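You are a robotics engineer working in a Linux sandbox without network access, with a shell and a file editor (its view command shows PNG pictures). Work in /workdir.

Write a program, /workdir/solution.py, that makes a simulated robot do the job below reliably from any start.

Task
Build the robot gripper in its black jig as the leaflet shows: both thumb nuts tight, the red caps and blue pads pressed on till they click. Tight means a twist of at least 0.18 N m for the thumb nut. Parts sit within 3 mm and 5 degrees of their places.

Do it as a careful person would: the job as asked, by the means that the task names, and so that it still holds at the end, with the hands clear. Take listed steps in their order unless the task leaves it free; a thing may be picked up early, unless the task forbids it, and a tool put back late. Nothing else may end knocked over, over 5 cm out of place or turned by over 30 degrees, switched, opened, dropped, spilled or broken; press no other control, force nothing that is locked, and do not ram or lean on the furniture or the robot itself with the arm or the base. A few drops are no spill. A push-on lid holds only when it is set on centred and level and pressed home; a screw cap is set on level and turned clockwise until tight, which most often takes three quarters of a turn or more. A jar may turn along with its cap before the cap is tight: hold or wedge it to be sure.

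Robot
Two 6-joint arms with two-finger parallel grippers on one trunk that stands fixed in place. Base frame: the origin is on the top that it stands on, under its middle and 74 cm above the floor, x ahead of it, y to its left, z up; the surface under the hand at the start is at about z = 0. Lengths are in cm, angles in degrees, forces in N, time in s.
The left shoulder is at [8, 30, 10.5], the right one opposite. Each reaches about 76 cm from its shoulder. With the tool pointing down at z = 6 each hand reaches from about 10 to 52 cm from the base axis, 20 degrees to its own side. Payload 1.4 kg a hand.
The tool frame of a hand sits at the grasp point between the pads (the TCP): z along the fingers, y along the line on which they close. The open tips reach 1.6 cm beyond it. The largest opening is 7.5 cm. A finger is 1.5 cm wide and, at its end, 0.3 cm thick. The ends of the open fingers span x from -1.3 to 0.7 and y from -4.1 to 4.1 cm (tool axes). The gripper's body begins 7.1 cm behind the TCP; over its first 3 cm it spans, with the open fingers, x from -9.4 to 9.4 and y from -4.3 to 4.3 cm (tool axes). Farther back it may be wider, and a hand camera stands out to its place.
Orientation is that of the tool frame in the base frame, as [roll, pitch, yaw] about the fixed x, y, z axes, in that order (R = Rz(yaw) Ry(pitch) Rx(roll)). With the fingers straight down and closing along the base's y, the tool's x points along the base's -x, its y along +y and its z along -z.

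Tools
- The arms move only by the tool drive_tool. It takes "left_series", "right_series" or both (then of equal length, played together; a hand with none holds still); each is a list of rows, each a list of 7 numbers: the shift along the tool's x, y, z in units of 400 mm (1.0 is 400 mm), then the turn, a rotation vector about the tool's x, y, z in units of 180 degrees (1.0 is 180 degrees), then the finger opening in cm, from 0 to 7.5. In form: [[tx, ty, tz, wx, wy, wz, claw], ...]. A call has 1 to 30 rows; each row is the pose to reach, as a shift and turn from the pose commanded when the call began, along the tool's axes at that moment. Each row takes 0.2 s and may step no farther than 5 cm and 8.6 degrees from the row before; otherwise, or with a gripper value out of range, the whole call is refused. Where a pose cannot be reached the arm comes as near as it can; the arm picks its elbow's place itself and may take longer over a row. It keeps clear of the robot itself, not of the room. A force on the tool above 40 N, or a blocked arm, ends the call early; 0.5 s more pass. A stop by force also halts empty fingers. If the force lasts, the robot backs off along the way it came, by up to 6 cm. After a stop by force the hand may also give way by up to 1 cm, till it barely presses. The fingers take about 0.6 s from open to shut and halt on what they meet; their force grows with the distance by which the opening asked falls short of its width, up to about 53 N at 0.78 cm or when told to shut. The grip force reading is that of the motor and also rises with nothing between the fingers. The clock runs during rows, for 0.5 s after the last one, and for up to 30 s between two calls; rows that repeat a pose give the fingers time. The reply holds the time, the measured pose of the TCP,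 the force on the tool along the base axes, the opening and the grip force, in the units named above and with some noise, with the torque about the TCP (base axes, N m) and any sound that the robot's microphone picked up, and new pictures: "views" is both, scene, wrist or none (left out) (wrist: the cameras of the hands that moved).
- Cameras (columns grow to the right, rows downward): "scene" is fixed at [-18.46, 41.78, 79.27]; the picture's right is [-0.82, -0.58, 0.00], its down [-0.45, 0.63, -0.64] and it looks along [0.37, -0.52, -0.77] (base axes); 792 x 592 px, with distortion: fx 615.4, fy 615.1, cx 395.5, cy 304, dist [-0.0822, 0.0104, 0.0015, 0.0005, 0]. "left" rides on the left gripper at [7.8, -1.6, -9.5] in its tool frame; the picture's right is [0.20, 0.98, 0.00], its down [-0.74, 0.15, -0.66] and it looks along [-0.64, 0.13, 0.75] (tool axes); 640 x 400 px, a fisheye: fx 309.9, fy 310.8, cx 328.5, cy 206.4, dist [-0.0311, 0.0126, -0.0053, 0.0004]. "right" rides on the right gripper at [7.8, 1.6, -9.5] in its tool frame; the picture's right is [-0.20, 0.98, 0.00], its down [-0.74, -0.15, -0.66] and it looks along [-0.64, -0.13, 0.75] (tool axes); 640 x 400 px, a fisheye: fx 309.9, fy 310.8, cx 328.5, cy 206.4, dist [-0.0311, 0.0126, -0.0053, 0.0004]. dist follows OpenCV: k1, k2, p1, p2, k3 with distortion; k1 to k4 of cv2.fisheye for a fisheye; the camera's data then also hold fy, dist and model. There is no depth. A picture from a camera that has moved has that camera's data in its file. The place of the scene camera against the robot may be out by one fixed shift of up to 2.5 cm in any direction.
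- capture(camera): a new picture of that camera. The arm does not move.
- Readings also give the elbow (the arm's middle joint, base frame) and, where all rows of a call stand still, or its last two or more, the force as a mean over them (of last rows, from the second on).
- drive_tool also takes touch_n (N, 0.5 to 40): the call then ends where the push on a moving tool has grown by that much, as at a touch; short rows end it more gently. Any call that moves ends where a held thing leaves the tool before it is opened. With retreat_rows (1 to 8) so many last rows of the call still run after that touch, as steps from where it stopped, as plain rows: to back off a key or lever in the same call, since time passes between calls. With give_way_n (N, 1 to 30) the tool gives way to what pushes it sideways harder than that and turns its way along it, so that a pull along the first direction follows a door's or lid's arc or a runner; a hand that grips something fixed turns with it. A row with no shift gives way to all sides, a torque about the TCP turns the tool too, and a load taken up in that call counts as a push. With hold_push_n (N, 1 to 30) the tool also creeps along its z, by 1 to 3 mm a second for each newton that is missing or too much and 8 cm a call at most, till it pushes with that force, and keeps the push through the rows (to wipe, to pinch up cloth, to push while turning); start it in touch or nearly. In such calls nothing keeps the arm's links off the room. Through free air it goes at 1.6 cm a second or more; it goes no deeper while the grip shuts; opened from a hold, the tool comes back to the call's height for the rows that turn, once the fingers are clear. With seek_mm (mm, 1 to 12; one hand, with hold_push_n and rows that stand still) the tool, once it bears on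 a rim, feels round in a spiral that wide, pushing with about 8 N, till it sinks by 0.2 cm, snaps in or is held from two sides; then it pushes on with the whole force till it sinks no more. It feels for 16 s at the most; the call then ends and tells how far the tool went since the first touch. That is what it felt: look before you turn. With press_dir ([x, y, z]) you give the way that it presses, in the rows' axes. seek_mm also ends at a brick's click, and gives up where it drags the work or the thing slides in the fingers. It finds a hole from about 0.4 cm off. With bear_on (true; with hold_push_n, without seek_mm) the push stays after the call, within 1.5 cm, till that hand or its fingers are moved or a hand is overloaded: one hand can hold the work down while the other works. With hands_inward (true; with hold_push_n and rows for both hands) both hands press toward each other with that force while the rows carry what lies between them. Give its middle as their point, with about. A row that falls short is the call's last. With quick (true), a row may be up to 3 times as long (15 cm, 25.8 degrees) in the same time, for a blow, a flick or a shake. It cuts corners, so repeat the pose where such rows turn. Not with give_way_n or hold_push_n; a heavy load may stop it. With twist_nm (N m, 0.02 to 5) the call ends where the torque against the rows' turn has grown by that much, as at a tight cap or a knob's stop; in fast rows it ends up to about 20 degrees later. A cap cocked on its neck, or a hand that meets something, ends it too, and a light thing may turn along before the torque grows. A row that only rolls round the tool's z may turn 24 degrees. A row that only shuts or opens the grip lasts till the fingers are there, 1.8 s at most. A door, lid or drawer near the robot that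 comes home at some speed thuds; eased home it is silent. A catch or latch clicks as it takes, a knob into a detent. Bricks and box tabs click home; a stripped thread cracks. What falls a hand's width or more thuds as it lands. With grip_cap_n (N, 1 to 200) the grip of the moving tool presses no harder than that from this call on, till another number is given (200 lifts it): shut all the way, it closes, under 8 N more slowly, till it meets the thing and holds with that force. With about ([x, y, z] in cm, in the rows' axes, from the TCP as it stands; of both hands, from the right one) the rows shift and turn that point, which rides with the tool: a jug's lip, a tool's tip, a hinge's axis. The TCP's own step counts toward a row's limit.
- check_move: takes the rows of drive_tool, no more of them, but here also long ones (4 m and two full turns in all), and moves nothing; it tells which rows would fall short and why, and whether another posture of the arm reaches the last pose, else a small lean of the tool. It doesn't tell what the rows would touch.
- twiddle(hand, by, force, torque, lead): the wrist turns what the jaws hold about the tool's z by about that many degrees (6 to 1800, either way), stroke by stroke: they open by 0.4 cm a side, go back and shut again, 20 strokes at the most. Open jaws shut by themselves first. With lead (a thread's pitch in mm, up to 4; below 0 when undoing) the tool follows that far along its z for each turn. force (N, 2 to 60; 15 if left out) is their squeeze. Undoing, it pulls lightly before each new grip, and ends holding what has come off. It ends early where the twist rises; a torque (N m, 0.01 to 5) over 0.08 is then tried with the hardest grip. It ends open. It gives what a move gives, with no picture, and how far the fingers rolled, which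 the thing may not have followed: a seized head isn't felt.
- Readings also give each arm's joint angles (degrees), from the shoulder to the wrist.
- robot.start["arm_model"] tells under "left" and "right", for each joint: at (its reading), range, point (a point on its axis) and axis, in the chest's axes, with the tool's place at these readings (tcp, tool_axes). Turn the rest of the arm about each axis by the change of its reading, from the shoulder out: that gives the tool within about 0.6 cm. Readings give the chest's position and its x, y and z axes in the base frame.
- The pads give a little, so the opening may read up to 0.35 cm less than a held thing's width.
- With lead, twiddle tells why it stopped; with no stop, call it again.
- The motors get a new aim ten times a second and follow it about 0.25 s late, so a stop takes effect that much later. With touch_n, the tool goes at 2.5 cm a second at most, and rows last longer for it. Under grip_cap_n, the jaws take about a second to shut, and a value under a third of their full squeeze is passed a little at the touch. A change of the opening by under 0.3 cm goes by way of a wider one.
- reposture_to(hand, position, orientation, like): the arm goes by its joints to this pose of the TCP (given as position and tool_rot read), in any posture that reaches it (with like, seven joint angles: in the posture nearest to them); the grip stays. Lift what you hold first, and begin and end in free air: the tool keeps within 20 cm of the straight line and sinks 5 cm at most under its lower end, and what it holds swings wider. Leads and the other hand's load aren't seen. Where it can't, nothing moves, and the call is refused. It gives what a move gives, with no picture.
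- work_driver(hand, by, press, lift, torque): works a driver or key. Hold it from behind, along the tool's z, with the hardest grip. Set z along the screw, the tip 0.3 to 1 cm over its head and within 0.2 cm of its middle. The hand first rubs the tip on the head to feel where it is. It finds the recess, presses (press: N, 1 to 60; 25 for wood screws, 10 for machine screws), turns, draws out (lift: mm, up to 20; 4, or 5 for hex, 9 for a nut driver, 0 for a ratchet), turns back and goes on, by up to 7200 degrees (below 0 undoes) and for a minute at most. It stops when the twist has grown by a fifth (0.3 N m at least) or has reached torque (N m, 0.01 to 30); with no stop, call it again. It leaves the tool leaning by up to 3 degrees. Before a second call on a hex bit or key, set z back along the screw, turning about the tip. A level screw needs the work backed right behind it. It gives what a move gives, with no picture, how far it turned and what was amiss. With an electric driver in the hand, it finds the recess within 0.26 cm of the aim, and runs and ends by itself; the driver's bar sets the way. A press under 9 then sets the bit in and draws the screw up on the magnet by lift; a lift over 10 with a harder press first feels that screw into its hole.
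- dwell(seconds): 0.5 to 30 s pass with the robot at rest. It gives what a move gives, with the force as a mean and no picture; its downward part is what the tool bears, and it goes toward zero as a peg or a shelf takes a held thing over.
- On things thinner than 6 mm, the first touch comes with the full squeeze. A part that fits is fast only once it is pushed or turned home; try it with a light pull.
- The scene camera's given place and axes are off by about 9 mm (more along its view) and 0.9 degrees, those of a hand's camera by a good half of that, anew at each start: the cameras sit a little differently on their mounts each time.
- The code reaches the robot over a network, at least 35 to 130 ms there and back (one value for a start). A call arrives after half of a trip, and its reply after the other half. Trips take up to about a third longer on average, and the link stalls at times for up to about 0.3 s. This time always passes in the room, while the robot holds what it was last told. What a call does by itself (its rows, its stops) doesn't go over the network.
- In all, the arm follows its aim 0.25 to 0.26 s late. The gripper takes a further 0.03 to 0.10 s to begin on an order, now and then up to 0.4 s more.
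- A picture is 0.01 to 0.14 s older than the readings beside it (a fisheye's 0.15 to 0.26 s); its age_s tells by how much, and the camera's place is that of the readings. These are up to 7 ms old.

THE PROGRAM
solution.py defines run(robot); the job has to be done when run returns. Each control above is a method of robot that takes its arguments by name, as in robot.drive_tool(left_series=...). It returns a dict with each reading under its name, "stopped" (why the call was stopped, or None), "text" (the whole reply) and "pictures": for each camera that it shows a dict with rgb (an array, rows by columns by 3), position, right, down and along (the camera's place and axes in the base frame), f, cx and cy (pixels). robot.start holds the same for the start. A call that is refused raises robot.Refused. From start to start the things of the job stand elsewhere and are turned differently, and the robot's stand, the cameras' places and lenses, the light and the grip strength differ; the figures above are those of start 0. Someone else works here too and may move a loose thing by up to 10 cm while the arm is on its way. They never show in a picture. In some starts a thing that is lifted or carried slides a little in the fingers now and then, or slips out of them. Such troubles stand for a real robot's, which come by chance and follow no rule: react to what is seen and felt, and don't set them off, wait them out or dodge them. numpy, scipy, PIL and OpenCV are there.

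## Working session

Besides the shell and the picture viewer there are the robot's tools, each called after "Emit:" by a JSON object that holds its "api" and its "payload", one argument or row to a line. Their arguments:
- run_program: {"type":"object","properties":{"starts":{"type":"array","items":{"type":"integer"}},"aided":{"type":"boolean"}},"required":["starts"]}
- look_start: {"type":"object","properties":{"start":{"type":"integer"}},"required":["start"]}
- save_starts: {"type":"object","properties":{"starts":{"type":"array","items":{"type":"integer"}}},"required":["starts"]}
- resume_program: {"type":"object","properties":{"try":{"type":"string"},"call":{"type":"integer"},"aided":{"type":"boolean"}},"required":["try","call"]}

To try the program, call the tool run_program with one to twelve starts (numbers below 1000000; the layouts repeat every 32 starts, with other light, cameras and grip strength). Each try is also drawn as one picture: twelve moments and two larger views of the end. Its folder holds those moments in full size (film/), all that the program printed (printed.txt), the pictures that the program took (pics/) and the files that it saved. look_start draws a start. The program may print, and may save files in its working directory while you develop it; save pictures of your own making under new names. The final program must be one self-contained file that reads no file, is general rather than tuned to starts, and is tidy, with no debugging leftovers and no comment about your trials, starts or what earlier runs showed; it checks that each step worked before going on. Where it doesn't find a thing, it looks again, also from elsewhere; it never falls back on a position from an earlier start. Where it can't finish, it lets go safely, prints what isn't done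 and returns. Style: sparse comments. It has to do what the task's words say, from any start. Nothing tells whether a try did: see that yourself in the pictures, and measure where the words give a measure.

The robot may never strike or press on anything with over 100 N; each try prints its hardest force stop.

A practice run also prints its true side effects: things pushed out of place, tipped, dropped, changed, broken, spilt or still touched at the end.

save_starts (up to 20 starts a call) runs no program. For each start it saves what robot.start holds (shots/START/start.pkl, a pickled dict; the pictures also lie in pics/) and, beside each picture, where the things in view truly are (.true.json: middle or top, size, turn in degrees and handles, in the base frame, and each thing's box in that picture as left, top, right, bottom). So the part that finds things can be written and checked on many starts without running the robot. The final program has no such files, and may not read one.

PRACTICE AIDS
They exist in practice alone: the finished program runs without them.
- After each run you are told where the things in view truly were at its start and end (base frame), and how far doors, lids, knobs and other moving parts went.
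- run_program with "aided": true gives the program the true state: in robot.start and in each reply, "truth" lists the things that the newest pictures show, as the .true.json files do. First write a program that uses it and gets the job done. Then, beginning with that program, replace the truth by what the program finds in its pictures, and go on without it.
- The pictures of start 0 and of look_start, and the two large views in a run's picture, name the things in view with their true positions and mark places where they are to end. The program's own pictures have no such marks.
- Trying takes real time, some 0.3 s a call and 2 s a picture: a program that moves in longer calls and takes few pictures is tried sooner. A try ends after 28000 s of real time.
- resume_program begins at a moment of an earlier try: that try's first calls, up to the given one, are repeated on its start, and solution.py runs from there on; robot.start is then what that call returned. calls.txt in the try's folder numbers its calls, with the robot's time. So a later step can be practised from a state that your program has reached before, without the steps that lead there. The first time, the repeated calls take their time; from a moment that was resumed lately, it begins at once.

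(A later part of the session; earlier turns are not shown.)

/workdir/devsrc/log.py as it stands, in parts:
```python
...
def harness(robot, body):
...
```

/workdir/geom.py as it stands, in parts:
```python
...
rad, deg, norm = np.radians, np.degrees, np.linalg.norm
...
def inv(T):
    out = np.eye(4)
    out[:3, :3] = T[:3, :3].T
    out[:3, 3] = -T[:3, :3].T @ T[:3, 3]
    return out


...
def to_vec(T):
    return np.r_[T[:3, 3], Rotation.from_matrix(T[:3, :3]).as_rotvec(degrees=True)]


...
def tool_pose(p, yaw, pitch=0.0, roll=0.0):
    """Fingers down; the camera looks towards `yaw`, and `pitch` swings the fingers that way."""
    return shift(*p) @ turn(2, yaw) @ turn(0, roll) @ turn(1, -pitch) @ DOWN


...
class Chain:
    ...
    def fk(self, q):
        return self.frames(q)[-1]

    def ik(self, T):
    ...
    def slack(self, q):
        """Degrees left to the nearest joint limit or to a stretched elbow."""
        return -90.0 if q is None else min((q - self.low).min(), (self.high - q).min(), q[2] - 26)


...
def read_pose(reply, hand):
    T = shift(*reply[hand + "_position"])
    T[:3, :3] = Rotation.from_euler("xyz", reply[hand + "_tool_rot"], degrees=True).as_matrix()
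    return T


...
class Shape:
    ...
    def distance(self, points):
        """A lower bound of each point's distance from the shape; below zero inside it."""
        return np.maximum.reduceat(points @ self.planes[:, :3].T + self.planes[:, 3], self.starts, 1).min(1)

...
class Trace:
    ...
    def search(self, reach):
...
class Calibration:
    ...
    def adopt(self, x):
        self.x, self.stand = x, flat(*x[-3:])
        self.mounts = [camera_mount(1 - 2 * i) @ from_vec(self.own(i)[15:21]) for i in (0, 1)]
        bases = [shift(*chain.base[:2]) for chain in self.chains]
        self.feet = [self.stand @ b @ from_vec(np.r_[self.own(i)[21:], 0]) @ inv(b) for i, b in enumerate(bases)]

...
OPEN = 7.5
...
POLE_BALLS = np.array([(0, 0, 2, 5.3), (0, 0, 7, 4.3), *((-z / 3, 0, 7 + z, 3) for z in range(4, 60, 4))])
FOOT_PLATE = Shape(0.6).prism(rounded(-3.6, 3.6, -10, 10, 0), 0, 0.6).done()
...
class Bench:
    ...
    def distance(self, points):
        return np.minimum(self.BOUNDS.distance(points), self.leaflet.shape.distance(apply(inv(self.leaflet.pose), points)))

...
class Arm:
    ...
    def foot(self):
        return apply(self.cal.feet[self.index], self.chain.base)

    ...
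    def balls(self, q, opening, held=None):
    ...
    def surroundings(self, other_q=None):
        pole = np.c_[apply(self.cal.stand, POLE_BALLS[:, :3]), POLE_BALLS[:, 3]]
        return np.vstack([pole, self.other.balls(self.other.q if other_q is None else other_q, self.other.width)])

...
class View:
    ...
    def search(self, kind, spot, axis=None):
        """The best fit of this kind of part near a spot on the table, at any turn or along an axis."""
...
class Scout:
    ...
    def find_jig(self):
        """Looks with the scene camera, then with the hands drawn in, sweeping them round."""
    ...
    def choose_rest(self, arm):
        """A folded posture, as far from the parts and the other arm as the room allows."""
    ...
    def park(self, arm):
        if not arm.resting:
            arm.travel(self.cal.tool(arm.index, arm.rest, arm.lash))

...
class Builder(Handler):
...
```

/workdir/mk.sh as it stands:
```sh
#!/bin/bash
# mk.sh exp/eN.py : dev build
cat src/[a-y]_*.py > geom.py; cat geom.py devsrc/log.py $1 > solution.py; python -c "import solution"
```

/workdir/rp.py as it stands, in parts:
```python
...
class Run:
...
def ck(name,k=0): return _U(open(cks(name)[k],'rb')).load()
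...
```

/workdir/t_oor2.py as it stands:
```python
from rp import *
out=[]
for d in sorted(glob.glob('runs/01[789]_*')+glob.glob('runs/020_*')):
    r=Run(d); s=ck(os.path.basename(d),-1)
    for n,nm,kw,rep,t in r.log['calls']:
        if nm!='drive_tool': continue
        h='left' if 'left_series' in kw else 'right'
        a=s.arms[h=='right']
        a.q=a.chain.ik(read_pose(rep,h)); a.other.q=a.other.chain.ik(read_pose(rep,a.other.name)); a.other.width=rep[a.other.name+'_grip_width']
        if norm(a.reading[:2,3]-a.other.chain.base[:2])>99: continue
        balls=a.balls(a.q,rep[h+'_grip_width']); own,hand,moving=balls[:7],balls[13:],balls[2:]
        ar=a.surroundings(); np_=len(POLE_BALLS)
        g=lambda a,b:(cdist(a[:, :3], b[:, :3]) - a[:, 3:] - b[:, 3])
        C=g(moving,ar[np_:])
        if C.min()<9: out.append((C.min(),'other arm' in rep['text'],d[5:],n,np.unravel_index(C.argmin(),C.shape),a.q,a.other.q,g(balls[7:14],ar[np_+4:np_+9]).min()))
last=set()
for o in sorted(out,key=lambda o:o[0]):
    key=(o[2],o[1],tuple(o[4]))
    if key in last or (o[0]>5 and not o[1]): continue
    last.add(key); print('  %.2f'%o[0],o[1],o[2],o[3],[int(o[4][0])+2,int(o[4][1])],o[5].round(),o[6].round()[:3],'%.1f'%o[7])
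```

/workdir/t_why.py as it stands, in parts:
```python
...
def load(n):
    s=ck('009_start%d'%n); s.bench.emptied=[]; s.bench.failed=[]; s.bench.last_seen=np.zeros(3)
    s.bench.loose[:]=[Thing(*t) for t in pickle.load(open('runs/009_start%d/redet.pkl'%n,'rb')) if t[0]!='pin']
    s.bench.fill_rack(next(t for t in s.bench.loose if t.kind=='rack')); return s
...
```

```bash
cd /workdir && for d in runs/020*231* runs/020*235*; do echo $d; cut -c1-260 $d/dbg.txt | head -40; done
```

```text
runs/020_start231
 @32
palm left p0 r0 s0 w5.0 [-21. -26.] seen 0.55 0.65 touch -0.03 width 4.99
  put down [-29. -12.]
   [stop out of reach]
  put down [-29. -18.]
   [stop out of reach]
  put down [-29. -12.]
   [stop out of reach]
  put down [-26. -18.]
   [stop out of reach]
  put down [-32. -18.]
   [stop out of reach] TROUBLE out of reach
palm left p0 r0 s0 w5.0 [-21. -26.]
   [stop out of reach] TROUBLE out of reach
palm left p15 r0 s0 w5.0 [-21. -26.]
   [stop out of reach] TROUBLE out of reach
palm left p8 r0 s0 w5.0 [-21. -26.] seen 0.53 0.62 touch -0.04 width 4.97
  put down [-29. -18.]
   [stop out of reach]
  put down [-29. -18.]
   [stop out of reach]
  put down [-29. -18.]
   [stop out of reach]
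  put down [-32. -18.]
   [stop out of reach]
  put down [-26. -15.]
   [stop out of reach] TROUBLE out of reach
   [stop out of reach] TROUBLE out of reach
   [stop out of reach] TROUBLE out of reach
   [stop out of reach] TROUBLE out of reach
   [stop out of reach] TROUBLE out of reach
   [stop out of reach] TROUBLE out of reach
   [stop out of reach] TROUBLE out of reach
   [stop out of reach] TROUBLE out of reach
   [stop out of reach] TROUBLE out of reach
   [stop out of reach] TROUBLE out of reach
   [stop out of reach] TROUBLE out of reach
   [stop out of reach]
RESULT GAVE UP ('palm', 0) out of reach
runs/020_start235
 @29
palm left p8 r0 s0 w5.0 [-14.  -4.] seen 0.61 0.71 touch -0.07 width 4.97 held 0.62 0.62 [0.04 0.03 0.31] jig 0.83 creep [ 0.04 -0.04  0.13] 4/0.0 [0.12 0.   0.22]  3/0.5 [0.41 0.01 0.17]  12/0.0 [ 0.43 -0.08  0.12]  jig 0.83 check 0.38 0.64 286 [0.01 0.14 1.3
left finger left p0 r0 s0 w0.8 [-43.  11.] seen 0.58 0.67 width 0.65
  put down [-46.  -5.] held 0.72 0.72 [ 0.09  0.07 -0.2 ]
left finger left p8 r0 s0 w1.6 [-44.  -3.] seen 0.63 0.72 touch -0.01 width 1.55 held 0.70 0.70 [ 0.05 -0.05  0.06] jig 0.84 creep [ 0.09 -0.12  0.09] creep [-0.13 -0.01 -0.35] creep [0.03 0.07 0.21] 4/0.0 [-0.03 -0.    0.02]  jig 0.84 check 0.73 0.73 264 [-0.
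right finger left p30 r0 s0 w1.6 [-15.   1.] seen 0.62 0.72 touch -0.04 width 1.55 held 0.72 0.72 [ 0.   -0.04 -0.62] jig 0.82 creep [ 0.03 -0.06  0.22] 4/0.0 [ 0.01 -0.03  0.06]  jig 0.74 check 0.72 0.73 238 [ 0.01 -0.    0.14]  @156
pin right p0 r0 s0 w0.8 [21. -5.] seen 0.67 0.76 pin 0.66 width 0.65 held 0.55 0.44 [-0.04 -0.02 -0.03] jig 0.84 creep [-0.01 -0.02  0.2 ] 4/0.0 [-0.05  0.   -0.03]  jig 0.85 check 0.63 0.61 25 [-0.02  0.03 -0.02]  @176
pin right p0 r0 s0 w0.8 [18. -3.] seen 0.66 0.76 pin 0.64 width 0.65 held 0.61 0.63 [-0.   -0.   -0.07] jig 0.85 creep [ 0.03 -0.02  0.04] 4/0.0 [-0.05  0.01 -0.14]  jig 0.85 check 0.65 0.67 26 [-0.05 -0.02 -0.04]  @195
pin right p0 r0 s0 w0.8 [15. -1.] seen 0.64 0.77 pin 0.76 width 0.65 held 0.65 0.53 [-0.03 -0.01 -0.11] jig 0.84 creep [-0.07  0.02  0.11] creep [-0.07  0.11  0.24] creep [-0.02 -0.01  0.25] 4/0.0 [-0.01 -0.01 -0.11]  jig 0.84 check 0.67 0.67 26 [ 0.04  0.07 -
pin right p0 r0 s0 w0.8 [12.  1.] seen 0.56 0.76 pin 0.76 width 0.65 held 0.58 0.40 [ 0.   -0.01 -0.03] jig 0.84 creep [ 0.02 -0.04 -0.01] 4/0.0 [-0.06  0.01  0.01]  jig 0.85 check 0.64 0.67 26 [-0.07  0.02  0.03]  @243
link right p0 r0 s0 w1.6 [ 39. -11.] seen 0.71 0.80 touch -0.05 width 1.51 held 0.76 0.77 [-0.01 -0.06 -0.6 ] jig 0.85 creep [-0.07 -0.03  0.12] creep [-0.02  0.05  0.18] 4/0.0 [0.02 0.07 0.02]  jig 0.83 check 0.82 0.82 86 [ 0.03  0.02 -0.  ]  @268
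link right p8 r0 s0 w1.6 [18. 11.] seen 0.72 0.81 touch -0.06 width 1.51 held 0.79 0.79 [ 0.01 -0.09 -0.13] jig 0.83 creep [0.09 0.02 0.01] creep [ 0.07 -0.08  0.04] creep [ 0.13 -0.14 -0.19] 4/0.0 [-0.05  0.01  0.01]  jig 0.81 check 0.80 0.81 81 [ 0.03  0.04 
link right p0 r0 s0 w1.6 [ 7. 13.] seen 0.70 0.78 touch -0.10 width 1.51 held 0.78 0.78 [ 0.07 -0.09 -0.17] jig 0.85 creep [-0.05  0.01  0.11] 4/0.0 [-0.06  0.04 -0.01]  jig 0.85 check 0.81 0.82 90 [-0.03 -0.02 -0.37]  @320
link left p0 r0 s0 w1.6 [  3. -27.] seen 0.71 0.80 touch 0.03 width 1.51 held 0.77 0.77 [ 0.04 -0.04 -0.17] jig 0.84 creep [-0.11 -0.06  0.02] creep [-0.09 -0.   -0.1 ] creep [ 0.04 -0.02  0.27] 4/0.0 [ 0.07  0.03 -0.01]  jig 0.84 check 0.79 0.79 87 [ 0.09  0.
cover right p8 r0 s0 w5.0 [-24. -28.] seen 0.71 0.80
   [stop out of reach] touch -0.08 width 4.97
   [stop out of reach]
  put down [-14. -15.]
   [stop out of reach]
  put down [ -8. -18.]
   [stop out of reach]
  put down [ -8. -18.]
   [stop out of reach]
  put down [-14. -18.]
   [stop out of reach]
   [stop out of reach] TROUBLE out of reach
   [stop out of reach] TROUBLE out of reach
   [stop out of reach] TROUBLE out of reach
   [stop out of reach] TROUBLE out of reach
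   [stop out of reach] TROUBLE out of reach
   [stop out of reach] TROUBLE out of reach
   [stop out of reach] TROUBLE out of reach
   [stop out of reach] TROUBLE out of reach
   [stop out of reach] TROUBLE out of reach
   [stop out of reach] TROUBLE out of reach
   [stop out of reach] TROUBLE out of reach
   [stop out of reach] TROUBLE out of reach
   [stop out of reach] TROUBLE out of reach
   [stop out of reach] TROUBLE out of reach
   [stop out of reach]
```

```bash
cd /workdir && python t_oor2.py 2>&1 | head -70; cat t_why.py
```

```text
  0.78 False 018_start21 17 [34, 3] [-77.  43.  40.  76.   3. -11.] [-56. -20. 100.] 2.9
  1.03 False 020_start235 335 [12, 4] [-86.  43.  62.  75.  -0.  41.] [-57. -20.  99.] 1.0
  1.35 True 020_start231 58 [12, 5] [-92.  33.  69.  58.  -3. -10.] [-139.  -20.  100.] 1.3
  1.85 True 018_start26 298 [12, 6] [-81.  30.  79.  40.   2.   5.] [-104.  -20.  100.] 1.9
  2.11 False 020_start235 332 [12, 3] [-86.  43.  69.  67.  -0.  42.] [-57. -20.  99.] 2.5
  2.14 False 020_start231 78 [12, 5] [-91.  36.  71.  61.  -2. -10.] [-138.  -20.   99.] 2.1
  2.47 True 020_start235 368 [12, 5] [92. 36. 64. 68.  5. 12.] [ 27. -19.  98.] 2.5
  2.63 False 018_start26 344 [34, 1] [85. 43. 64. 70.  0. 47.] [  2. -20. 100.] 6.3
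  2.70 False 020_start235 363 [34, 1] [92. 37. 76. 53.  5. 12.] [ 27. -19.  98.] 4.1
  2.88 False 017_start6 18 [36, 4] [-76.  46.  33.  74.  -1.  16.] [-80. -20. 100.] 3.6
  3.13 True 020_start248 426 [12, 5] [86. 41. 57. 79. -2. 16.] [ 62. -20. 100.] 3.1
  3.17 False 018_start26 351 [18, 1] [85. 44. 67. 66.  1. 47.] [  2. -20. 100.] 7.0
  3.28 False 019_start9 16 [34, 3] [-71.  41.  52.  62. -12. -40.] [-56. -20. 100.] 9.5
  3.42 True 020_start231 57 [12, 6] [-84.  31.  67.  75.  -1.  -9.] [-139.  -20.  100.] 3.4
  3.49 False 017_start12 14 [15, 5] [-70.  34.  57.  76.  -8.  97.] [-44. -20. 100.] 14.1
  3.54 False 020_start231 77 [12, 4] [-91.  36.  77.  54.  -2. -10.] [-138.  -20.   99.] 3.5
  3.60 False 020_start229 339 [17, 1] [82. 48. 59. 71. -1. 33.] [  4. -20. 100.] 8.2
  3.62 False 020_start229 341 [18, 1] [82. 48. 59. 71. -1. 33.] [  4. -20. 100.] 8.2
  3.62 False 020_start237 707 [12, 6] [-77.  31.  66.  73. -14.  77.] [-91. -20. 101.] 3.6
  3.65 False 020_start233 320 [17, 1] [86. 39. 74. 57.  2. 13.] [ 26. -20. 100.] 7.0
  3.80 False 017_start1 295 [12, 37] [75. 44. 57. 72.  3. 22.] [  3. -20. 100.] 13.0
  3.83 False 020_start244 3 [12, 6] [ -76.   33.   62.   74.   30. -108.] [-92. -20. 100.] 3.8
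  3.87 False 020_start229 335 [12, 15] [82. 48. 52. 79. -2. 32.] [  4. -20. 100.] 7.3
  3.93 False 017_start13 6 [15, 3] [-72.  46.  39.  82.  17.  78.] [-80. -20. 100.] 7.6
  3.95 False 020_start237 679 [15, 15] [  65.   39.   67.   61.   36. -102.] [  3. -20. 101.] 21.9
  3.96 False 020_start248 425 [12, 5] [86. 41. 63. 74. -2. 16.] [ 62. -20. 100.] 4.0
  4.06 False 019_start13 6 [15, 3] [-72.  45.  40.  81.  17.  79.] [-80. -20. 100.] 7.7
  4.07 False 018_start13 6 [15, 3] [-72.  45.  40.  81.  17.  78.] [-80. -20.  99.] 7.7
  4.18 False 020_start239 324 [17, 31] [-73.  38.  58.  57.  -5.  20.] [ -8. -19. 100.] 14.6
  4.19 False 020_start247 647 [12, 15] [-82.  46.  55.  76.   1. -94.] [ -8. -20. 100.] 8.3
  4.28 False 020_start237 657 [18, 36] [65. 34. 50. 69.  2. 36.] [  2. -20. 101.] 18.9
  4.28 False 020_start237 604 [34, 40] [72. 31. 67. 57. 13. 42.] [  3. -20. 100.] 16.1
  4.31 False 018_start16 20 [27, 3] [ 76.  38.  58.  54.  -3. -21.] [ 51. -20. 101.] 6.0
  4.33 False 020_start247 108 [18, 1] [78. 45. 65. 67.  7. 60.] [ 64. -20. 100.] 5.6
  4.38 False 017_start1 297 [25, 1] [75. 45. 63. 65.  4. 22.] [  3. -20. 100.] 13.1
  4.38 False 020_start248 418 [12, 4] [86. 40. 69. 68. -2. 16.] [ 62. -20. 100.] 4.4
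  4.38 False 020_start247 103 [34, 1] [78. 44. 65. 67.  7. 60.] [ 65. -20. 100.] 5.6
  4.43 False 018_start13 941 [18, 5] [-78.  25.  70.  70. -15. -50.] [-80. -21. 101.] 4.7
  4.50 False 020_start239 330 [15, 15] [-70.  36.  54.  76. -16. 107.] [ -8. -19. 100.] 16.7
  4.51 False 020_start237 699 [34, 37] [74. 25. 73. 49. 21. 32.] [  3. -20. 100.] 15.2
  4.52 False 018_start13 801 [25, 40] [ 68.  46.  39.  67.  -3. -44.] [ 14. -20. 100.] 17.2
  4.53 False 020_start239 183 [12, 15] [-80.  41.  49.  74.  -1. -38.] [ -8. -19. 100.] 8.7
  4.59 False 020_start239 250 [34, 28] [-58.  44.  37.  74. -20. -15.] [ -8. -20. 100.] 24.1
  4.63 False 017_start1 3 [12, 6] [ -74.   36.   68.   55.   26. -106.] [-116.  -20.  100.] 4.6
  4.64 False 018_start13 898 [34, 5] [-70.  24.  64.  69. -20. -18.] [-80. -20. 100.] 10.4
  4.71 False 018_start10 10 [25, 5] [100.  29.  56.  67. -29. -60.] [-165.  -20.  100.] 9.4
  4.71 False 018_start16 19 [34, 5] [83. 14. 81. 66. 15. 53.] [ 51. -20. 101.] 7.1
  4.74 False 017_start8 10 [34, 5] [-72.  32.  58.  60.   5. -13.] [-140.  -20.  100.] 5.9
  4.74 False 020_start233 325 [25, 1] [86. 38. 69. 65.  2. 13.] [ 26. -20. 100.] 6.7
  4.80 False 020_start248 432 [12, 3] [85. 42. 70. 64. -3. 16.] [ 63. -20. 100.] 5.2
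  4.80 False 018_start13 866 [34, 4] [93. 27. 60. 76. -2. 53.] [ 15. -20. 100.] 6.5
  4.88 False 018_start13 732 [34, 3] [ 86.  35.  50.  76. -15. 102.] [ 14. -20.  99.] 6.8
  4.88 False 018_start10 17 [41, 1] [96. 27. 79. 48. 23. 56.] [-165.  -20.  100.] 9.7
  4.98 False 020_start224 15 [11, 6] [-76.  49.  50.  68.  22. -98.] [-92. -20. 100.] 5.0
from rp import *
def load(n):
    s=ck('009_start%d'%n); s.bench.emptied=[]; s.bench.failed=[]; s.bench.last_seen=np.zeros(3)
    s.bench.loose[:]=[Thing(*t) for t in pickle.load(open('runs/009_start%d/redet.pkl'%n,'rb')) if t[0]!='pin']
    s.bench.fill_rack(next(t for t in s.bench.loose if t.kind=='rack')); return s
def why(arm,tool,opening,but):
    q, above = arm.solve(tool, -99), arm.solve(backed(tool,HOVER,False), -99)
    sl=min(arm.chain.slack(q),arm.chain.slack(above))
    if sl<2.5: return sl-2.5,'ik%.0f'%sl
    around=arm.surroundings(arm.other.rest); r={}
    for j in (q,above):
        balls=arm.balls(j,opening); own,hand,moving=balls[:7],balls[13:],balls[2:]
        for k,v in (('bounds',(arm.bench.BOUNDS.distance(moving[:,:3])-moving[:,3])),('leaf',(arm.bench.leaflet.shape.distance(apply(inv(arm.bench.leaflet.pose),moving[:,:3]))-moving[:,3])),('around',(cdist(moving[:,:3],around[:,:3])-moving[:,3:]-around[:,3]).min(1)),('self',(cdist(hand[:,:3],own[:,:3])-hand[:,3:]-own[:,3]).min(1)),('table',.8+(balls[12:25,2]-balls[12:25,3]))):
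            r[k]=min(r.get(k,(9,0)),(v.min(),v.argmin()))
    r['gap']=.52+gap_to(arm.bench.near(tool[:3,3],14,but)+[arm.bench.jig],jaw_shape(round(opening,1)),tool),0
    k=min(r,key=r.get); return 100+r[k][0],'%s%.1f/%d'%(k,*r[k])
if __name__=='__main__':
  for n in map(int,sys.argv[1:]):
    s=load(n); print(n,'leaflet',s.bench.leaflet.pose[:2,3],yaw_of(s.bench.leaflet.pose).round(),'feet',[a.foot[:2] for a in s.arms],'pole',s.cal.stand[:2,3])
    for th in s.bench.loose:
        if th.kind=='rack' or any(to_take(a,g,th.pose,[th]) for g in grasps(th.kind) for a in s.arms): continue
        out=[]
        for g in grasps(th.kind,True):
            for a in s.arms:
                b=to_take(a,g,th.pose,[th],0.6)
                if b: out.append((round(b[0]+g.cost,1),a.name[0],g.width,g.pitch,g.roll,g.skew))
            if len(out)>=20: break
        print('  ',th.kind,th.centre[:2].round(1),yaw_of(th.pose).round(),len(out),[str(o).replace('np.float64','') for o in sorted(out)[:1]])
        for a in s.arms if not out else ():
            b=max((why(a,tw@g.tool,g.wide,[th])+(g.width,g.pitch,g.roll,g.skew) for g in grasps(th.kind,True) if g.wide<=7.5 for tw in twins(th.kind,th.pose)))
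            d=th.centre-a.foot; print('     ',a.name,'r%.1f'%norm(d[:2]),'rel%.0f'%wrap(yaw_of(th.pose)-deg(np.arctan2(d[1],d[0])),180),b[1:])
```

```bash
cd /workdir && grep -l check_move exp/*.py; python - <<'E'
from rp import *
r=Run('020_start231')
for n in (57,58): print(r.calls[n][3]['text'][:700]); print()
E
cat > exp/e13.py <<'E'
def body(robot):
    s=Builder(robot); s.find_jig()
    far, near = sorted(s.arms, key=lambda arm: -norm(arm.foot[:2]))
    s.choose_rest(far); s.choose_rest(near); s.park(near)
    arm=far; rng=np.random.default_rng(int(abs(s.cal.stand[0,3])*1000)); out=[]
    s.cal.adopt(np.zeros(55))
    around=arm.surroundings(); side=np.sign(arm.chain.base[1])
    def gap(q):
        b=arm.balls(q,OPEN); return min((cdist(a[:, :3], c[:, :3]) - a[:, 3:] - c[:, 3]).min() for a, c in ((b[2:], around), (b[13:], b[:7])))
    while len(out)<260:
        mode=len(out)%4
        c=[arm.other.chain.base[:2]]*2+[np.zeros(2),arm.chain.base[:2]]
        p=np.r_[c[mode]+rng.uniform(-16,16,2),rng.uniform(0.5,16)]
        q=arm.chain.ik(tool_pose(p,rng.uniform(-180,180),rng.uniform(-25,35),rng.uniform(-18,18)))
        if arm.chain.slack(q)<2 or gap(q)>-1.5: continue
        q0=q+rng.normal(size=6)*(14,8,10,8,4,20)
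        if arm.chain.slack(q0)<2 or not 6.5<gap(q0)<9 or arm.chain.fk(q0)[2,3]<0.5: continue
        way=list(np.linspace(arm.q,q0,9)[1:])
        if min(map(gap,way))<6: continue
        way+=list(np.linspace(q0,q,23)[1:])
        rows=[[*map(float, to_vec(inv(arm.reading) @ arm.chain.fk(x)) / (40, 40, 40, 180, 180, 180)), OPEN] for x in way]
        try: r=robot.check_move(**{arm.name+"_series":rows}); t=r["text"]
        except robot.Refused as e: t="REFUSED "+str(e)
        out.append((arm.index,np.array(way),arm.other.q,t))
    pickle.dump(out,open("oracle.pkl","wb")); return "ok"
def run(robot): harness(robot,body)
E
./mk.sh exp/e13.py
```

```text
time: 181.3
left_position: [10.67, -8.75, 11.35]
left_tool_rot: [179.7, 6.6, 86.6]
left_contact_force: [-0.3, 0.0, 0.9]
left_torque: [0.02, 0.02, 0.03]
left_grip_width: 6.28
left_finger_force: 0.0
left_joint angles: [83.8, 30.7, 0.0, 67.2, 75.5, 89.2, -9.5]
left_elbow: [7.7, 14.58, 33.18]
left hand out of reach, approached as far as the arm can: row 15 (row 15: the arm would meet the other arm; short by 0.3 cm and 1.0 degrees)
right_position: [-8.92, -43.26, 21.54]
right_tool_rot: [179.7, 19.9, 40.6]
right_contact_force: [0.3, 0.2, -0.7]
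right_torque: [-0.02, 0.0, -0.02]
right_grip_width: 7.51
right_finger_force: 0.1
right_joint angles: [-138.5, -20.1, 0.0, 99.6, 80.6, 90.0, 0.8]
right_elbow

time: 184.1
left_position: [4.6, -15.95, 9.24]
left_tool_rot: [179.4, 20.4, 77.6]
left_contact_force: [-0.3, -1.7, 0.9]
left_torque: [-0.01, 0.0, 0.03]
left_grip_width: 6.28
left_finger_force: 0.1
left_joint angles: [91.5, 33.4, 0.0, 68.6, 57.8, 86.8, -10.2]
left_elbow: [5.62, 13.49, 32.51]
left hand out of reach, approached as far as the arm can: row 8 (row 8: the arm would meet the other arm; short by 0.4 cm and 0.0 degrees)
right_position: [-8.92, -43.26, 21.55]
right_tool_rot: [179.7, 19.9, 40.6]
right_contact_force: [-0.4, -0.4, -1.1]
right_torque: [-0.01, 0.0, 0.02]
right_grip_width: 7.51
right_finger_force: 0.0
right_joint angles: [-138.5, -20.1, 0.0, 99.6, 80.6, 90.0, 0.8]
right_elbo
```

Emit:
{"api": "run_program", "payload": {
  "starts": [0,7,11,24]
}}

```text
start 0: the program ran to its end; ended at 82 s after 261 calls; force stops 0; side effects: none; picture: runs/021_start0/film.png
truly, at the start (base frame, cm): gripper palm middle [9.4, 13.1, 2.1], turned 44.0 degrees; left gripper finger middle [26.4, 23.7, 1.7], turned 3.0 degrees; right gripper finger middle [39.2, 14.1, 1.7], turned 82.0 degrees; pivot pin middle [32.9, -21.0, 2.1], turned -89.0 degrees; finger link middle [41.7, -19.3, 0.5], turned -41.0 degrees; pivot pin middle [32.9, -24.6, 2.1], turned -89.0 degrees; finger link middle [48.0, -30.5, 0.5], turned 68.0 degrees; pivot pin middle [33.0, -28.2, 2.1], turned -89.0 degrees; finger link middle [12.6, -20.8, 0.5], turned -104.0 degrees; pivot pin middle [33.0, -31.8, 2.1], turned -89.0 degrees; finger link middle [20.8, -35.2, 0.5], turned -111.0 degrees; palm cover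 middle [26.6, 5.0, 0.4], turned 176.0 degrees; finger pad middle [24.0, -51.0, 1.0], turned -54.0 degrees; pin cap middle [25.7, -43.9, 0.7], turned -43.0 degrees; pin cap middle [29.8, -38.9, 0.7], turned 17.0 degrees; thumb nut middle [29.9, 14.8, 0.8], turned 170.0 degrees
truly, at the end (base frame, cm): gripper palm middle [9.4, 13.1, 2.1], turned 44.0 degrees; left gripper finger middle [26.4, 23.7, 1.7], turned 3.0 degrees; right gripper finger middle [39.2, 14.1, 1.7], turned 82.0 degrees; pivot pin middle [32.9, -21.0, 2.1], turned -89.0 degrees; finger link middle [41.7, -19.3, 0.5], turned -41.0 degrees; pivot pin middle [32.9, -24.6, 2.1], turned -89.0 degrees; finger link middle [48.0, -30.5, 0.5], turned 68.0 degrees; pivot pin middle [33.0, -28.2, 2.1], turned -89.0 degrees; finger link middle [12.6, -20.8, 0.5], turned -104.0 degrees; pivot pin middle [33.0, -31.8, 2.1], turned -89.0 degrees; finger link middle [20.8, -35.2, 0.5], turned -111.0 degrees; palm cover middle [26.6, 5.0, 0.4], turned 176.0 degrees; finger pad middle [24.0, -51.0, 1.0], turned -54.0 degrees; pin cap middle [25.7, -43.9, 0.7], turned -43.0 degrees; pin cap middle [29.8, -38.9, 0.7], turned 17.0 degrees; thumb nut middle [29.9, 14.8, 0.8], turned 170.0 degrees
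ok mem 172 calls 261 cpu 67 real 253 sim None

start 7: the program ran to its end; ended at 112 s after 261 calls; force stops 0; side effects: none; picture: runs/021_start7/film.png
truly, at the start (base frame, cm): gripper palm middle [7.6, -12.8, 2.1], turned 79.0 degrees; left gripper finger middle [56.5, 4.3, 1.7], turned -101.0 degrees; right gripper finger middle [38.4, -18.4, 1.7], turned -45.0 degrees; pivot pin middle [37.2, -45.1, 2.1], turned -91.0 degrees; finger link middle [15.8, -68.7, 0.5], turned -70.0 degrees; pivot pin middle [37.2, -48.7, 2.1], turned -91.0 degrees; finger link middle [21.9, -49.0, 0.5], turned 91.0 degrees; pivot pin middle [37.2, -52.3, 2.1], turned -91.0 degrees; finger link middle [31.6, -68.7, 0.5], turned -27.0 degrees; pivot pin middle [37.1, -55.9, 2.1], turned -91.0 degrees; finger link middle [12.5, -36.6, 0.5], turned 83.0 degrees; palm cover middle [25.7, 6.9, 0.4], turned 22.0 degrees; thumb nut middle [41.6, -7.8, 0.8], turned 41.0 degrees; finger pad middle [60.2, -59.5, 1.0], turned 68.0 degrees; pin cap middle [48.4, -54.0, 0.7], turned 53.0 degrees; pin cap middle [47.6, -57.7, 0.7], turned 41.0 degrees
truly, at the end (base frame, cm): gripper palm middle [7.6, -12.8, 2.1], turned 79.0 degrees; left gripper finger middle [56.5, 4.3, 1.7], turned -101.0 degrees; right gripper finger middle [38.4, -18.4, 1.7], turned -45.0 degrees; pivot pin middle [37.2, -45.1, 2.1], turned -91.0 degrees; finger link middle [15.8, -68.7, 0.5], turned -70.0 degrees; pivot pin middle [37.2, -48.7, 2.1], turned -91.0 degrees; finger link middle [21.9, -49.0, 0.5], turned 91.0 degrees; pivot pin middle [37.2, -52.3, 2.1], turned -91.0 degrees; pivot pin middle [37.1, -55.9, 2.1], turned -91.0 degrees; finger link middle [12.5, -36.6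, 0.5], turned 83.0 degrees; palm cover middle [25.7, 6.9, 0.4], turned 22.0 degrees; thumb nut middle [41.6, -7.8, 0.8], turned 41.0 degrees; finger pad middle [60.2, -59.5, 1.0], turned 68.0 degrees; pin cap middle [48.4, -54.0, 0.7], turned 53.0 degrees; pin cap middle [47.6, -57.7, 0.7], turned 41.0 degrees; thumb nut middle [47.5, -30.3, 0.8], turned 18.0 degrees
ok mem 172 calls 261 cpu 95 real 310 sim None

start 11: the program ran to its end; ended at 90 s after 261 calls; force stops 0; side effects: none; picture: runs/021_start11/film.png
truly, at the start (base frame, cm): gripper palm middle [29.4, 5.1, 2.1], turned 16.0 degrees; left gripper finger middle [44.6, 34.3, 1.7], turned 119.0 degrees; right gripper finger middle [42.3, 7.0, 1.7], turned -169.0 degrees; pivot pin middle [34.1, -20.9, 2.1], turned -122.0 degrees; finger link middle [43.9, -27.2, 0.5], turned -92.0 degrees; pivot pin middle [32.2, -24.0, 2.1], turned -122.0 degrees; finger link middle [46.4, -15.9, 0.5], turned -15.0 degrees; pivot pin middle [30.3, -27.0, 2.1], turned -122.0 degrees; finger link middle [22.1, -47.9, 0.5], turned -157.0 degrees; pivot pin middle [28.4, -30.1, 2.1], turned -122.0 degrees; finger link middle [6.3, -11.8, 0.5], turned 48.0 degrees; palm cover middle [5.6, 14.9, 0.4], turned -72.0 degrees; thumb nut middle [41.9, 18.8, 0.8], turned 156.0 degrees; finger pad middle [24.2, -35.6, 1.0], turned -18.0 degrees; pin cap middle [15.0, -39.3, 0.7], turned 16.0 degrees; pin cap middle [40.4, -47.1, 0.7], turned 154.0 degrees
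truly, at the end (base frame, cm): gripper palm middle [29.4, 5.1, 2.1], turned 16.0 degrees; left gripper finger middle [44.6, 34.3, 1.7], turned 119.0 degrees; right gripper finger middle [42.3, 7.0, 1.7], turned -169.0 degrees; pivot pin middle [34.1, -20.9, 2.1], turned -122.0 degrees; finger link middle [43.9, -27.2, 0.5], turned -92.0 degrees; pivot pin middle [32.2, -24.0, 2.1], turned -122.0 degrees; finger link middle [46.4, -15.9, 0.5], turned -15.0 degrees; pivot pin middle [30.3, -27.0, 2.1], turned -122.0 degrees; finger link middle [22.1, -47.9, 0.5], turned -157.0 degrees; pivot pin middle [28.4, -30.1, 2.1], turned -122.0 degrees; finger link middle [6.3, -11.8, 0.5], turned 48.0 degrees; palm cover middle [5.6, 14.9, 0.4], turned -72.0 degrees; thumb nut middle [41.9, 18.8, 0.8], turned 156.0 degrees; finger pad middle [24.2, -35.6, 1.0], turned -18.0 degrees; pin cap middle [15.0, -39.3, 0.7], turned 16.0 degrees; pin cap middle [40.4, -47.1, 0.7], turned 154.0 degrees
ok mem 172 calls 261 cpu 73 real 264 sim None

start 24: the program ran to its end; ended at 86 s after 261 calls; force stops 0; side effects: none; picture: runs/021_start24/film.png
truly, at the start (base frame, cm): gripper palm middle [20.1, 37.6, 2.1], turned -151.0 degrees; left gripper finger middle [38.4, 20.9, 1.7], turned -180.0 degrees; right gripper finger middle [51.0, 39.8, 1.7], turned 58.0 degrees; pivot pin middle [30.6, -5.3, 2.1], turned -95.0 degrees; finger link middle [19.3, -6.0, 0.5], turned -115.0 degrees; pivot pin middle [30.3, -8.8, 2.1], turned -95.0 degrees; finger link middle [16.9, -28.6, 0.5], turned 79.0 degrees; pivot pin middle [29.9, -12.4, 2.1], turned -95.0 degrees; finger link middle [59.3, -26.4, 0.5], turned -171.0 degrees; pivot pin middle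 [29.6, -16.0, 2.1], turned -95.0 degrees; finger link middle [41.4, -11.2, 0.5], turned 142.0 degrees; palm cover middle [11.3, 9.2, 0.4], turned 104.0 degrees; thumb nut middle [35.5, 34.9, 0.8], turned -28.0 degrees; finger pad middle [43.9, -24.8, 1.0], turned 8.0 degrees; pin cap middle [47.8, -1.1, 0.7], turned 60.0 degrees; pin cap middle [35.4, -23.1, 0.7], turned -154.0 degrees
truly, at the end (base frame, cm): gripper palm middle [20.1, 37.6, 2.1], turned -151.0 degrees; left gripper finger middle [38.4, 20.9, 1.7], turned -180.0 degrees; right gripper finger middle [51.0, 39.8, 1.7], turned 58.0 degrees; pivot pin middle [30.6, -5.3, 2.1], turned -95.0 degrees; finger link middle [19.3, -6.0, 0.5], turned -115.0 degrees; pivot pin middle [30.3, -8.8, 2.1], turned -95.0 degrees; finger link middle [16.9, -28.6, 0.5], turned 79.0 degrees; pivot pin middle [29.9, -12.4, 2.1], turned -95.0 degrees; finger link middle [59.3, -26.4, 0.5], turned -171.0 degrees; pivot pin middle [29.6, -16.0, 2.1], turned -95.0 degrees; finger link middle [41.4, -11.2, 0.5], turned 142.0 degrees; palm cover middle [11.3, 9.2, 0.4], turned 104.0 degrees; thumb nut middle [35.5, 34.9, 0.8], turned -28.0 degrees; finger pad middle [43.9, -24.8, 1.0], turned 8.0 degrees; pin cap middle [47.8, -1.1, 0.7], turned 60.0 degrees; pin cap middle [35.4, -23.1, 0.7], turned -154.0 degrees
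ok mem 172 calls 261 cpu 69 real 260 sim None
```

```bash
cd /workdir && cat > t_orc.py <<'E'
from rp import *
import re
np.set_printoptions(precision=1)
s=ck('020_start224'); s.cal.adopt(np.zeros(55))
res=[]; texts=Counter()
for f in sorted(glob.glob('runs/021_*/oracle.pkl')):
    for i,way,oq,t in pickle.load(open(f,'rb')):
        texts[re.sub(r'[\d.]+','N',t)[:110]]+=1
        m=re.search(r'row (\d+): ([^;)]*)',t)
        res.append((i,way,oq,int(m.group(1)) if m else None,m.group(2) if m else '',t))
if __name__=='__main__':
    for k,v in texts.most_common(8): print(v,repr(k))
    print(res[0][5]); print(res[2][5])
E
python t_orc.py
```

```text
57 "left hand would fall short: row N, N, N, N, N, N, N (row N: the arm would meet the robot's body; short by N cm"
51 "left hand would fall short: row N, N, N, N, N, N (row N: the arm would meet the robot's body; short by N cm an"
51 "left hand would fall short: row N, N, N, N, N, N, N, N (row N: the arm would meet the robot's body; short by N"
48 "left hand would fall short: row N, N, N, N, N (row N: the arm would meet the robot's body; short by N cm and N"
41 'left hand would fall short: row N, N, N, N, N, N, N (row N: the arm would meet the other arm; short by N cm an'
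38 "left hand would fall short: row N, N, N, N, N, N, N, N, N (row N: the arm would meet the robot's body; short b"
36 'left hand would fall short: row N, N, N, N, N, N, N, N, N, N (row N: the arm would meet the other arm; short b'
35 'left hand would fall short: row N, N, N, N, N, N, N, N, N (row N: the arm would meet the other arm; short by N'
left hand would fall short: row 10, 24, 25, 26, 27, 28, 29, 30 (row 10: joint 4 at its end (1 is at the shoulder); short by 0.6 cm and 351.0 degrees; no clear posture reaches the last pose from here; it does with the tool turned by [-15.0, 2.0, -2.0] degrees about the base axes)
left hand would fall short: row 21, 22, 23, 24, 25, 26, 27, 28, 29, 30 (row 21: the arm would meet the robot's body; short by 0.6 cm and 1.0 degrees; no clear posture reaches the last pose from here)
```

```bash
cd /workdir && cat > t_orc2.py <<'E'
from t_orc import *
def gaps(i,q,oq):
    a=s.arms[i]; a.other.q=oq; a.other.width=7.5
    b=a.balls(q,OPEN); ar=a.surroundings(); n=len(POLE_BALLS)
    g=lambda a,b:(cdist(a[:, :3], b[:, :3]) - a[:, 3:] - b[:, 3])
    out={}
    for k,C,o in (('pole',g(b[2:],ar[:n]),2),('other',g(b[2:],ar[n:]),2),('own',g(b[13:],b[:7]),13)):
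        u,v=np.unravel_index(C.argmin(),C.shape); out[k]=(C.min(),int(u+o),int(v))
    return out
rows=[]
for i,way,oq,k,why,t in res:
    if k and k>8 and 'meet' in why:
        g=gaps(i,way[k-1],oq); g0=gaps(i,way[k-2],oq)
        key='other' if 'other arm' in why else min(('pole','own','other'),key=lambda n:g[n][0])
        rows.append((why[19:],key,g[key],g0[key][0],way[k-1]))
print(Counter(why for _,_,_,k,why,_ in res))
from collections import defaultdict
D=defaultdict(list)
for why,key,g,g0,q in rows: D[why,key,min(g[2],7) if key!='pole' else min(g[2],2), g[1] if g[1]<17 else 17 if g[1]<25 else 25].append(g[0])
for k in sorted(D): v=np.array(D[k]); print(k,len(v),'%.1f %.1f %.1f'%(v.min(),np.median(v),v.max()))
E
python t_orc2.py
```

```text
Counter({"the arm would meet the robot's body": 572, 'the arm would meet the other arm': 412, 'joint 4 at its end (1 is at the shoulder': 24, 'joint 6 at its end (1 is at the shoulder': 18, "the arm can't take that pose from this posture": 7, '': 6, 'joint 4, 6 at its end (1 is at the shoulder': 1})
('the other arm', 'other', 1, 15) 1 -0.1 -0.1 -0.1
('the other arm', 'other', 1, 17) 3 -1.6 -1.4 -1.2
('the other arm', 'other', 1, 25) 35 -1.7 -0.2 1.1
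('the other arm', 'other', 2, 15) 9 -1.3 -0.9 0.2
('the other arm', 'other', 2, 17) 2 -0.8 -0.6 -0.5
('the other arm', 'other', 2, 25) 30 -1.8 -0.7 0.6
('the other arm', 'other', 3, 12) 7 -0.4 0.4 0.8
('the other arm', 'other', 3, 15) 10 -2.0 -1.2 -0.9
('the other arm', 'other', 3, 17) 15 -2.4 -1.3 0.3
('the other arm', 'other', 3, 25) 43 -1.8 -0.7 1.1
('the other arm', 'other', 4, 12) 26 -1.4 -0.1 1.2
('the other arm', 'other', 4, 15) 3 -1.4 -0.7 -0.5
('the other arm', 'other', 4, 17) 6 -1.6 -1.3 -0.6
('the other arm', 'other', 4, 25) 22 -1.7 -0.2 2.2
('the other arm', 'other', 5, 11) 5 -0.7 0.0 0.4
('the other arm', 'other', 5, 12) 109 -1.4 -0.1 1.8
('the other arm', 'other', 5, 15) 3 -1.2 -1.2 -0.6
('the other arm', 'other', 5, 17) 4 -1.2 -0.7 1.3
('the other arm', 'other', 5, 25) 6 -1.5 -0.5 0.8
('the other arm', 'other', 6, 11) 4 0.3 0.7 1.0
('the other arm', 'other', 6, 12) 68 -1.4 0.2 3.2
('the other arm', 'other', 6, 15) 1 2.0 2.0 2.0
("the robot's body", 'other', 0, 15) 2 -0.7 0.5 1.7
("the robot's body", 'other', 0, 25) 17 -0.8 1.5 4.3
("the robot's body", 'other', 1, 17) 2 -0.0 0.5 0.9
("the robot's body", 'other', 1, 25) 22 -1.7 0.6 6.4
("the robot's body", 'other', 2, 17) 9 -1.0 0.2 1.6
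("the robot's body", 'other', 2, 25) 15 -1.5 -0.2 1.8
("the robot's body", 'other', 3, 12) 2 2.6 3.3 3.9
("the robot's body", 'other', 3, 17) 1 -0.9 -0.9 -0.9
("the robot's body", 'other', 3, 25) 2 1.4 1.4 1.4
("the robot's body", 'other', 4, 12) 4 0.7 1.2 1.9
("the robot's body", 'other', 5, 11) 4 0.1 0.6 1.3
("the robot's body", 'other', 5, 12) 5 1.0 3.2 4.8
("the robot's body", 'other', 6, 11) 1 1.3 1.3 1.3
("the robot's body", 'own', 1, 15) 105 -1.9 -0.9 4.7
("the robot's body", 'own', 1, 16) 5 -1.7 -1.1 -0.7
("the robot's body", 'own', 1, 25) 112 -0.9 0.1 2.5
("the robot's body", 'own', 2, 15) 24 -1.8 -1.0 0.5
("the robot's body", 'own', 3, 15) 6 -1.8 -1.5 -0.4
("the robot's body", 'pole', 0, 15) 2 -0.2 -0.1 -0.0
("the robot's body", 'pole', 0, 25) 11 -0.6 -0.1 0.7
("the robot's body", 'pole', 1, 15) 13 -2.4 -1.5 4.4
("the robot's body", 'pole', 1, 25) 70 -2.9 -0.9 0.9
("the robot's body", 'pole', 2, 11) 2 -0.8 -0.7 -0.6
("the robot's body", 'pole', 2, 12) 1 -0.2 -0.2 -0.2
("the robot's body", 'pole', 2, 13) 1 -0.7 -0.7 -0.7
("the robot's body", 'pole', 2, 15) 59 -2.8 -1.5 -0.0
("the robot's body", 'pole', 2, 16) 5 -2.0 -1.7 -1.3
("the robot's body", 'pole', 2, 17) 8 -2.5 -2.1 -1.4
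("the robot's body", 'pole', 2, 25) 62 -1.9 -1.0 0.0
```

```bash
cd /workdir && cat >> t_orc2.py <<'E'
print('--- large')
for why,key,g,g0,q in rows:
    if g[0]>1.9:
        i=0; 
        print(why,key,'%.1f'%g[0],g[1:],q.round())
for i,way,oq,k,why,t in res:
    if k and k>8 and 'meet' in why:
        g=gaps(i,way[k-1],oq); m=min(v[0] for v in g.values())
        if m>1.9:
            b=s.arms[i].balls(way[k-1],OPEN)[13:]
            fp=min((FOOT_PLATE.distance(b[:,:3]-(6,y,0))-b[:,3]).min() for y in (30,-30))
            print(why[19:],'%.1f plate %.1f'%(m,fp), {k:(round(v[0],1),)+v[1:] for k,v in g.items()}, oq.round()[:3])
print('--- real')
for d,n in (('020_start231',57),('020_start231',58),('018_start26',298),('020_start235',368),('020_start248',426),('020_start235',335)):
    r=Run(d); _,nm,kw,rep,t=r.calls[n]; h='left' if 'left_series' in kw else 'right'; i=int(h=='right')
    print(d,n,gaps(i,s.arms[i].chain.ik(read_pose(rep,h)),s.arms[1-i].chain.ik(read_pose(rep,s.arms[1-i].name)))['other'])
E
python t_orc2.py | sed -n '/--- large/,$p' | grep -v "^the.* other [0-9]\|^the.* own [0-9]\|^the.* pole [0-9]" | sed 's/np.float64//g'
```

```text
--- large
the other arm 2.0 plate 17.2 {'pole': ((8.9), 15, 4), 'other': ((2.0), 12, 6), 'own': ((12.2), 15, 6)} [-92. -20.  99.]
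the robot's body 2.7 plate 1.3 {'pole': ((8.7), 6, 4), 'other': ((2.7), 36, 1), 'own': ((17.1), 16, 6)} [-92. -20.  99.]
the robot's body 3.2 plate 0.7 {'pole': ((10.5), 6, 4), 'other': ((3.2), 40, 0), 'own': ((17.8), 13, 6)} [-92. -20.  99.]
the robot's body 6.4 plate 2.9 {'pole': ((8.8), 33, 0), 'other': ((6.4), 37, 1), 'own': ((17.4), 13, 6)} [-92. -20.  99.]
the robot's body 2.1 plate 3.5 {'pole': ((5.0), 15, 1), 'other': ((2.1), 12, 5), 'own': ((21.0), 13, 6)} [-92. -20.  99.]
the robot's body 2.4 plate 2.5 {'pole': ((9.9), 6, 4), 'other': ((2.4), 42, 0), 'own': ((14.8), 15, 6)} [-92. -20.  99.]
the robot's body 2.1 plate 3.8 {'pole': ((9.0), 17, 1), 'other': ((28.2), 12, 6), 'own': ((2.1), 37, 1)} [-80. -19. 100.]
the robot's body 2.0 plate 2.2 {'pole': ((2.0), 15, 1), 'other': ((4.5), 34, 2), 'own': ((21.8), 13, 6)} [-80. -19. 100.]
the robot's body 2.9 plate 3.9 {'pole': ((6.3), 15, 2), 'other': ((2.9), 34, 1), 'own': ((14.8), 15, 6)} [-80. -19. 100.]
the other arm 2.2 plate 12.0 {'pole': ((9.6), 15, 3), 'other': ((2.2), 34, 4), 'own': ((18.7), 15, 5)} [-80. -19. 100.]
the robot's body 2.5 plate 1.3 {'pole': ((15.7), 6, 7), 'other': ((32.5), 6, 6), 'own': ((2.5), 28, 1)} [-80. -19. 100.]
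the robot's body 2.6 plate 3.2 {'pole': ((8.8), 7, 6), 'other': ((2.6), 12, 3), 'own': ((19.2), 15, 6)} [-80. -19. 100.]
the robot's body 3.3 plate 3.7 {'pole': ((8.9), 15, 3), 'other': ((3.3), 12, 5), 'own': ((17.6), 13, 6)} [-80. -19. 100.]
the other arm 2.0 plate 34.7 {'pole': ((15.3), 15, 8), 'other': ((2.0), 15, 6), 'own': ((19.6), 13, 6)} [-80. -19. 100.]
the robot's body 4.3 plate 1.9 {'pole': ((6.8), 15, 1), 'other': ((4.3), 34, 0), 'own': ((11.5), 15, 6)} [-80. -19. 100.]
the robot's body 3.9 plate 1.8 {'pole': ((6.0), 15, 1), 'other': ((3.9), 12, 3), 'own': ((15.8), 16, 6)} [ 62. -20. 100.]
the other arm 3.2 plate 16.7 {'pole': ((10.9), 15, 4), 'other': ((3.2), 12, 6), 'own': ((16.8), 16, 6)} [ 62. -20. 100.]
the robot's body 2.2 plate 3.0 {'pole': ((21.1), 6, 7), 'other': ((38.3), 6, 6), 'own': ((2.2), 28, 1)} [ 62. -20. 100.]
the other arm 2.0 plate 12.9 {'pole': ((5.3), 15, 4), 'other': ((2.0), 12, 6), 'own': ((18.7), 16, 6)} [ 62. -20. 100.]
the robot's body 1.9 plate 4.0 {'pole': ((6.2), 15, 3), 'other': ((30.3), 12, 6), 'own': ((1.9), 36, 1)} [ 62. -20. 100.]
the robot's body 3.9 plate 1.5 {'pole': ((9.8), 6, 4), 'other': ((3.9), 28, 1), 'own': ((15.4), 16, 6)} [ 62. -20. 100.]
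the robot's body 2.8 plate 2.6 {'pole': ((7.6), 15, 1), 'other': ((2.8), 26, 1), 'own': ((19.3), 13, 6)} [ 62. -20. 100.]
the robot's body 2.5 plate 1.7 {'pole': ((2.9), 15, 1), 'other': ((2.5), 25, 1), 'own': ((20.9), 13, 6)} [ 62. -20. 100.]
the robot's body 4.8 plate 5.2 {'pole': ((5.1), 16, 3), 'other': ((4.8), 12, 5), 'own': ((21.3), 13, 6)} [ 62. -20. 100.]
the robot's body 3.7 plate 2.0 {'pole': ((6.4), 15, 1), 'other': ((3.7), 34, 0), 'own': ((11.4), 15, 6)} [-140.  -20.  100.]
the robot's body 2.2 plate 2.3 {'pole': ((8.7), 15, 0), 'other': ((2.2), 40, 0), 'own': ((22.4), 13, 6)} [-140.  -20.  100.]
the robot's body 4.4 plate 4.9 {'pole': ((4.4), 15, 1), 'other': ((4.5), 34, 3), 'own': ((22.3), 13, 6)} [-140.  -20.  100.]
the robot's body 2.2 plate 3.4 {'pole': ((17.2), 6, 7), 'other': ((36.6), 6, 6), 'own': ((2.2), 36, 1)} [-140.  -20.  100.]
the robot's body 4.7 plate 2.0 {'pole': ((21.2), 6, 7), 'other': ((40.5), 6, 6), 'own': ((4.7), 15, 1)} [-140.  -20.  100.]
the robot's body 2.2 plate 3.1 {'pole': ((9.9), 17, 1), 'other': ((30.5), 12, 6), 'own': ((2.2), 37, 1)} [-140.  -20.  100.]
the robot's body 3.2 plate 3.5 {'pole': ((11.5), 6, 5), 'other': ((3.2), 12, 5), 'own': ((18.4), 13, 6)} [-140.  -20.  100.]
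--- real
020_start231 57 ((2.2022633561666867), 12, 6)
020_start231 58 ((0.743065080969525), 25, 3)
018_start26 298 ((0.7238444809860205), 34, 3)
020_start235 368 ((1.5802993480254885), 12, 5)
020_start248 426 ((0.656188449161184), 12, 5)
020_start235 335 ((2.0918261415645807), 12, 4)
```

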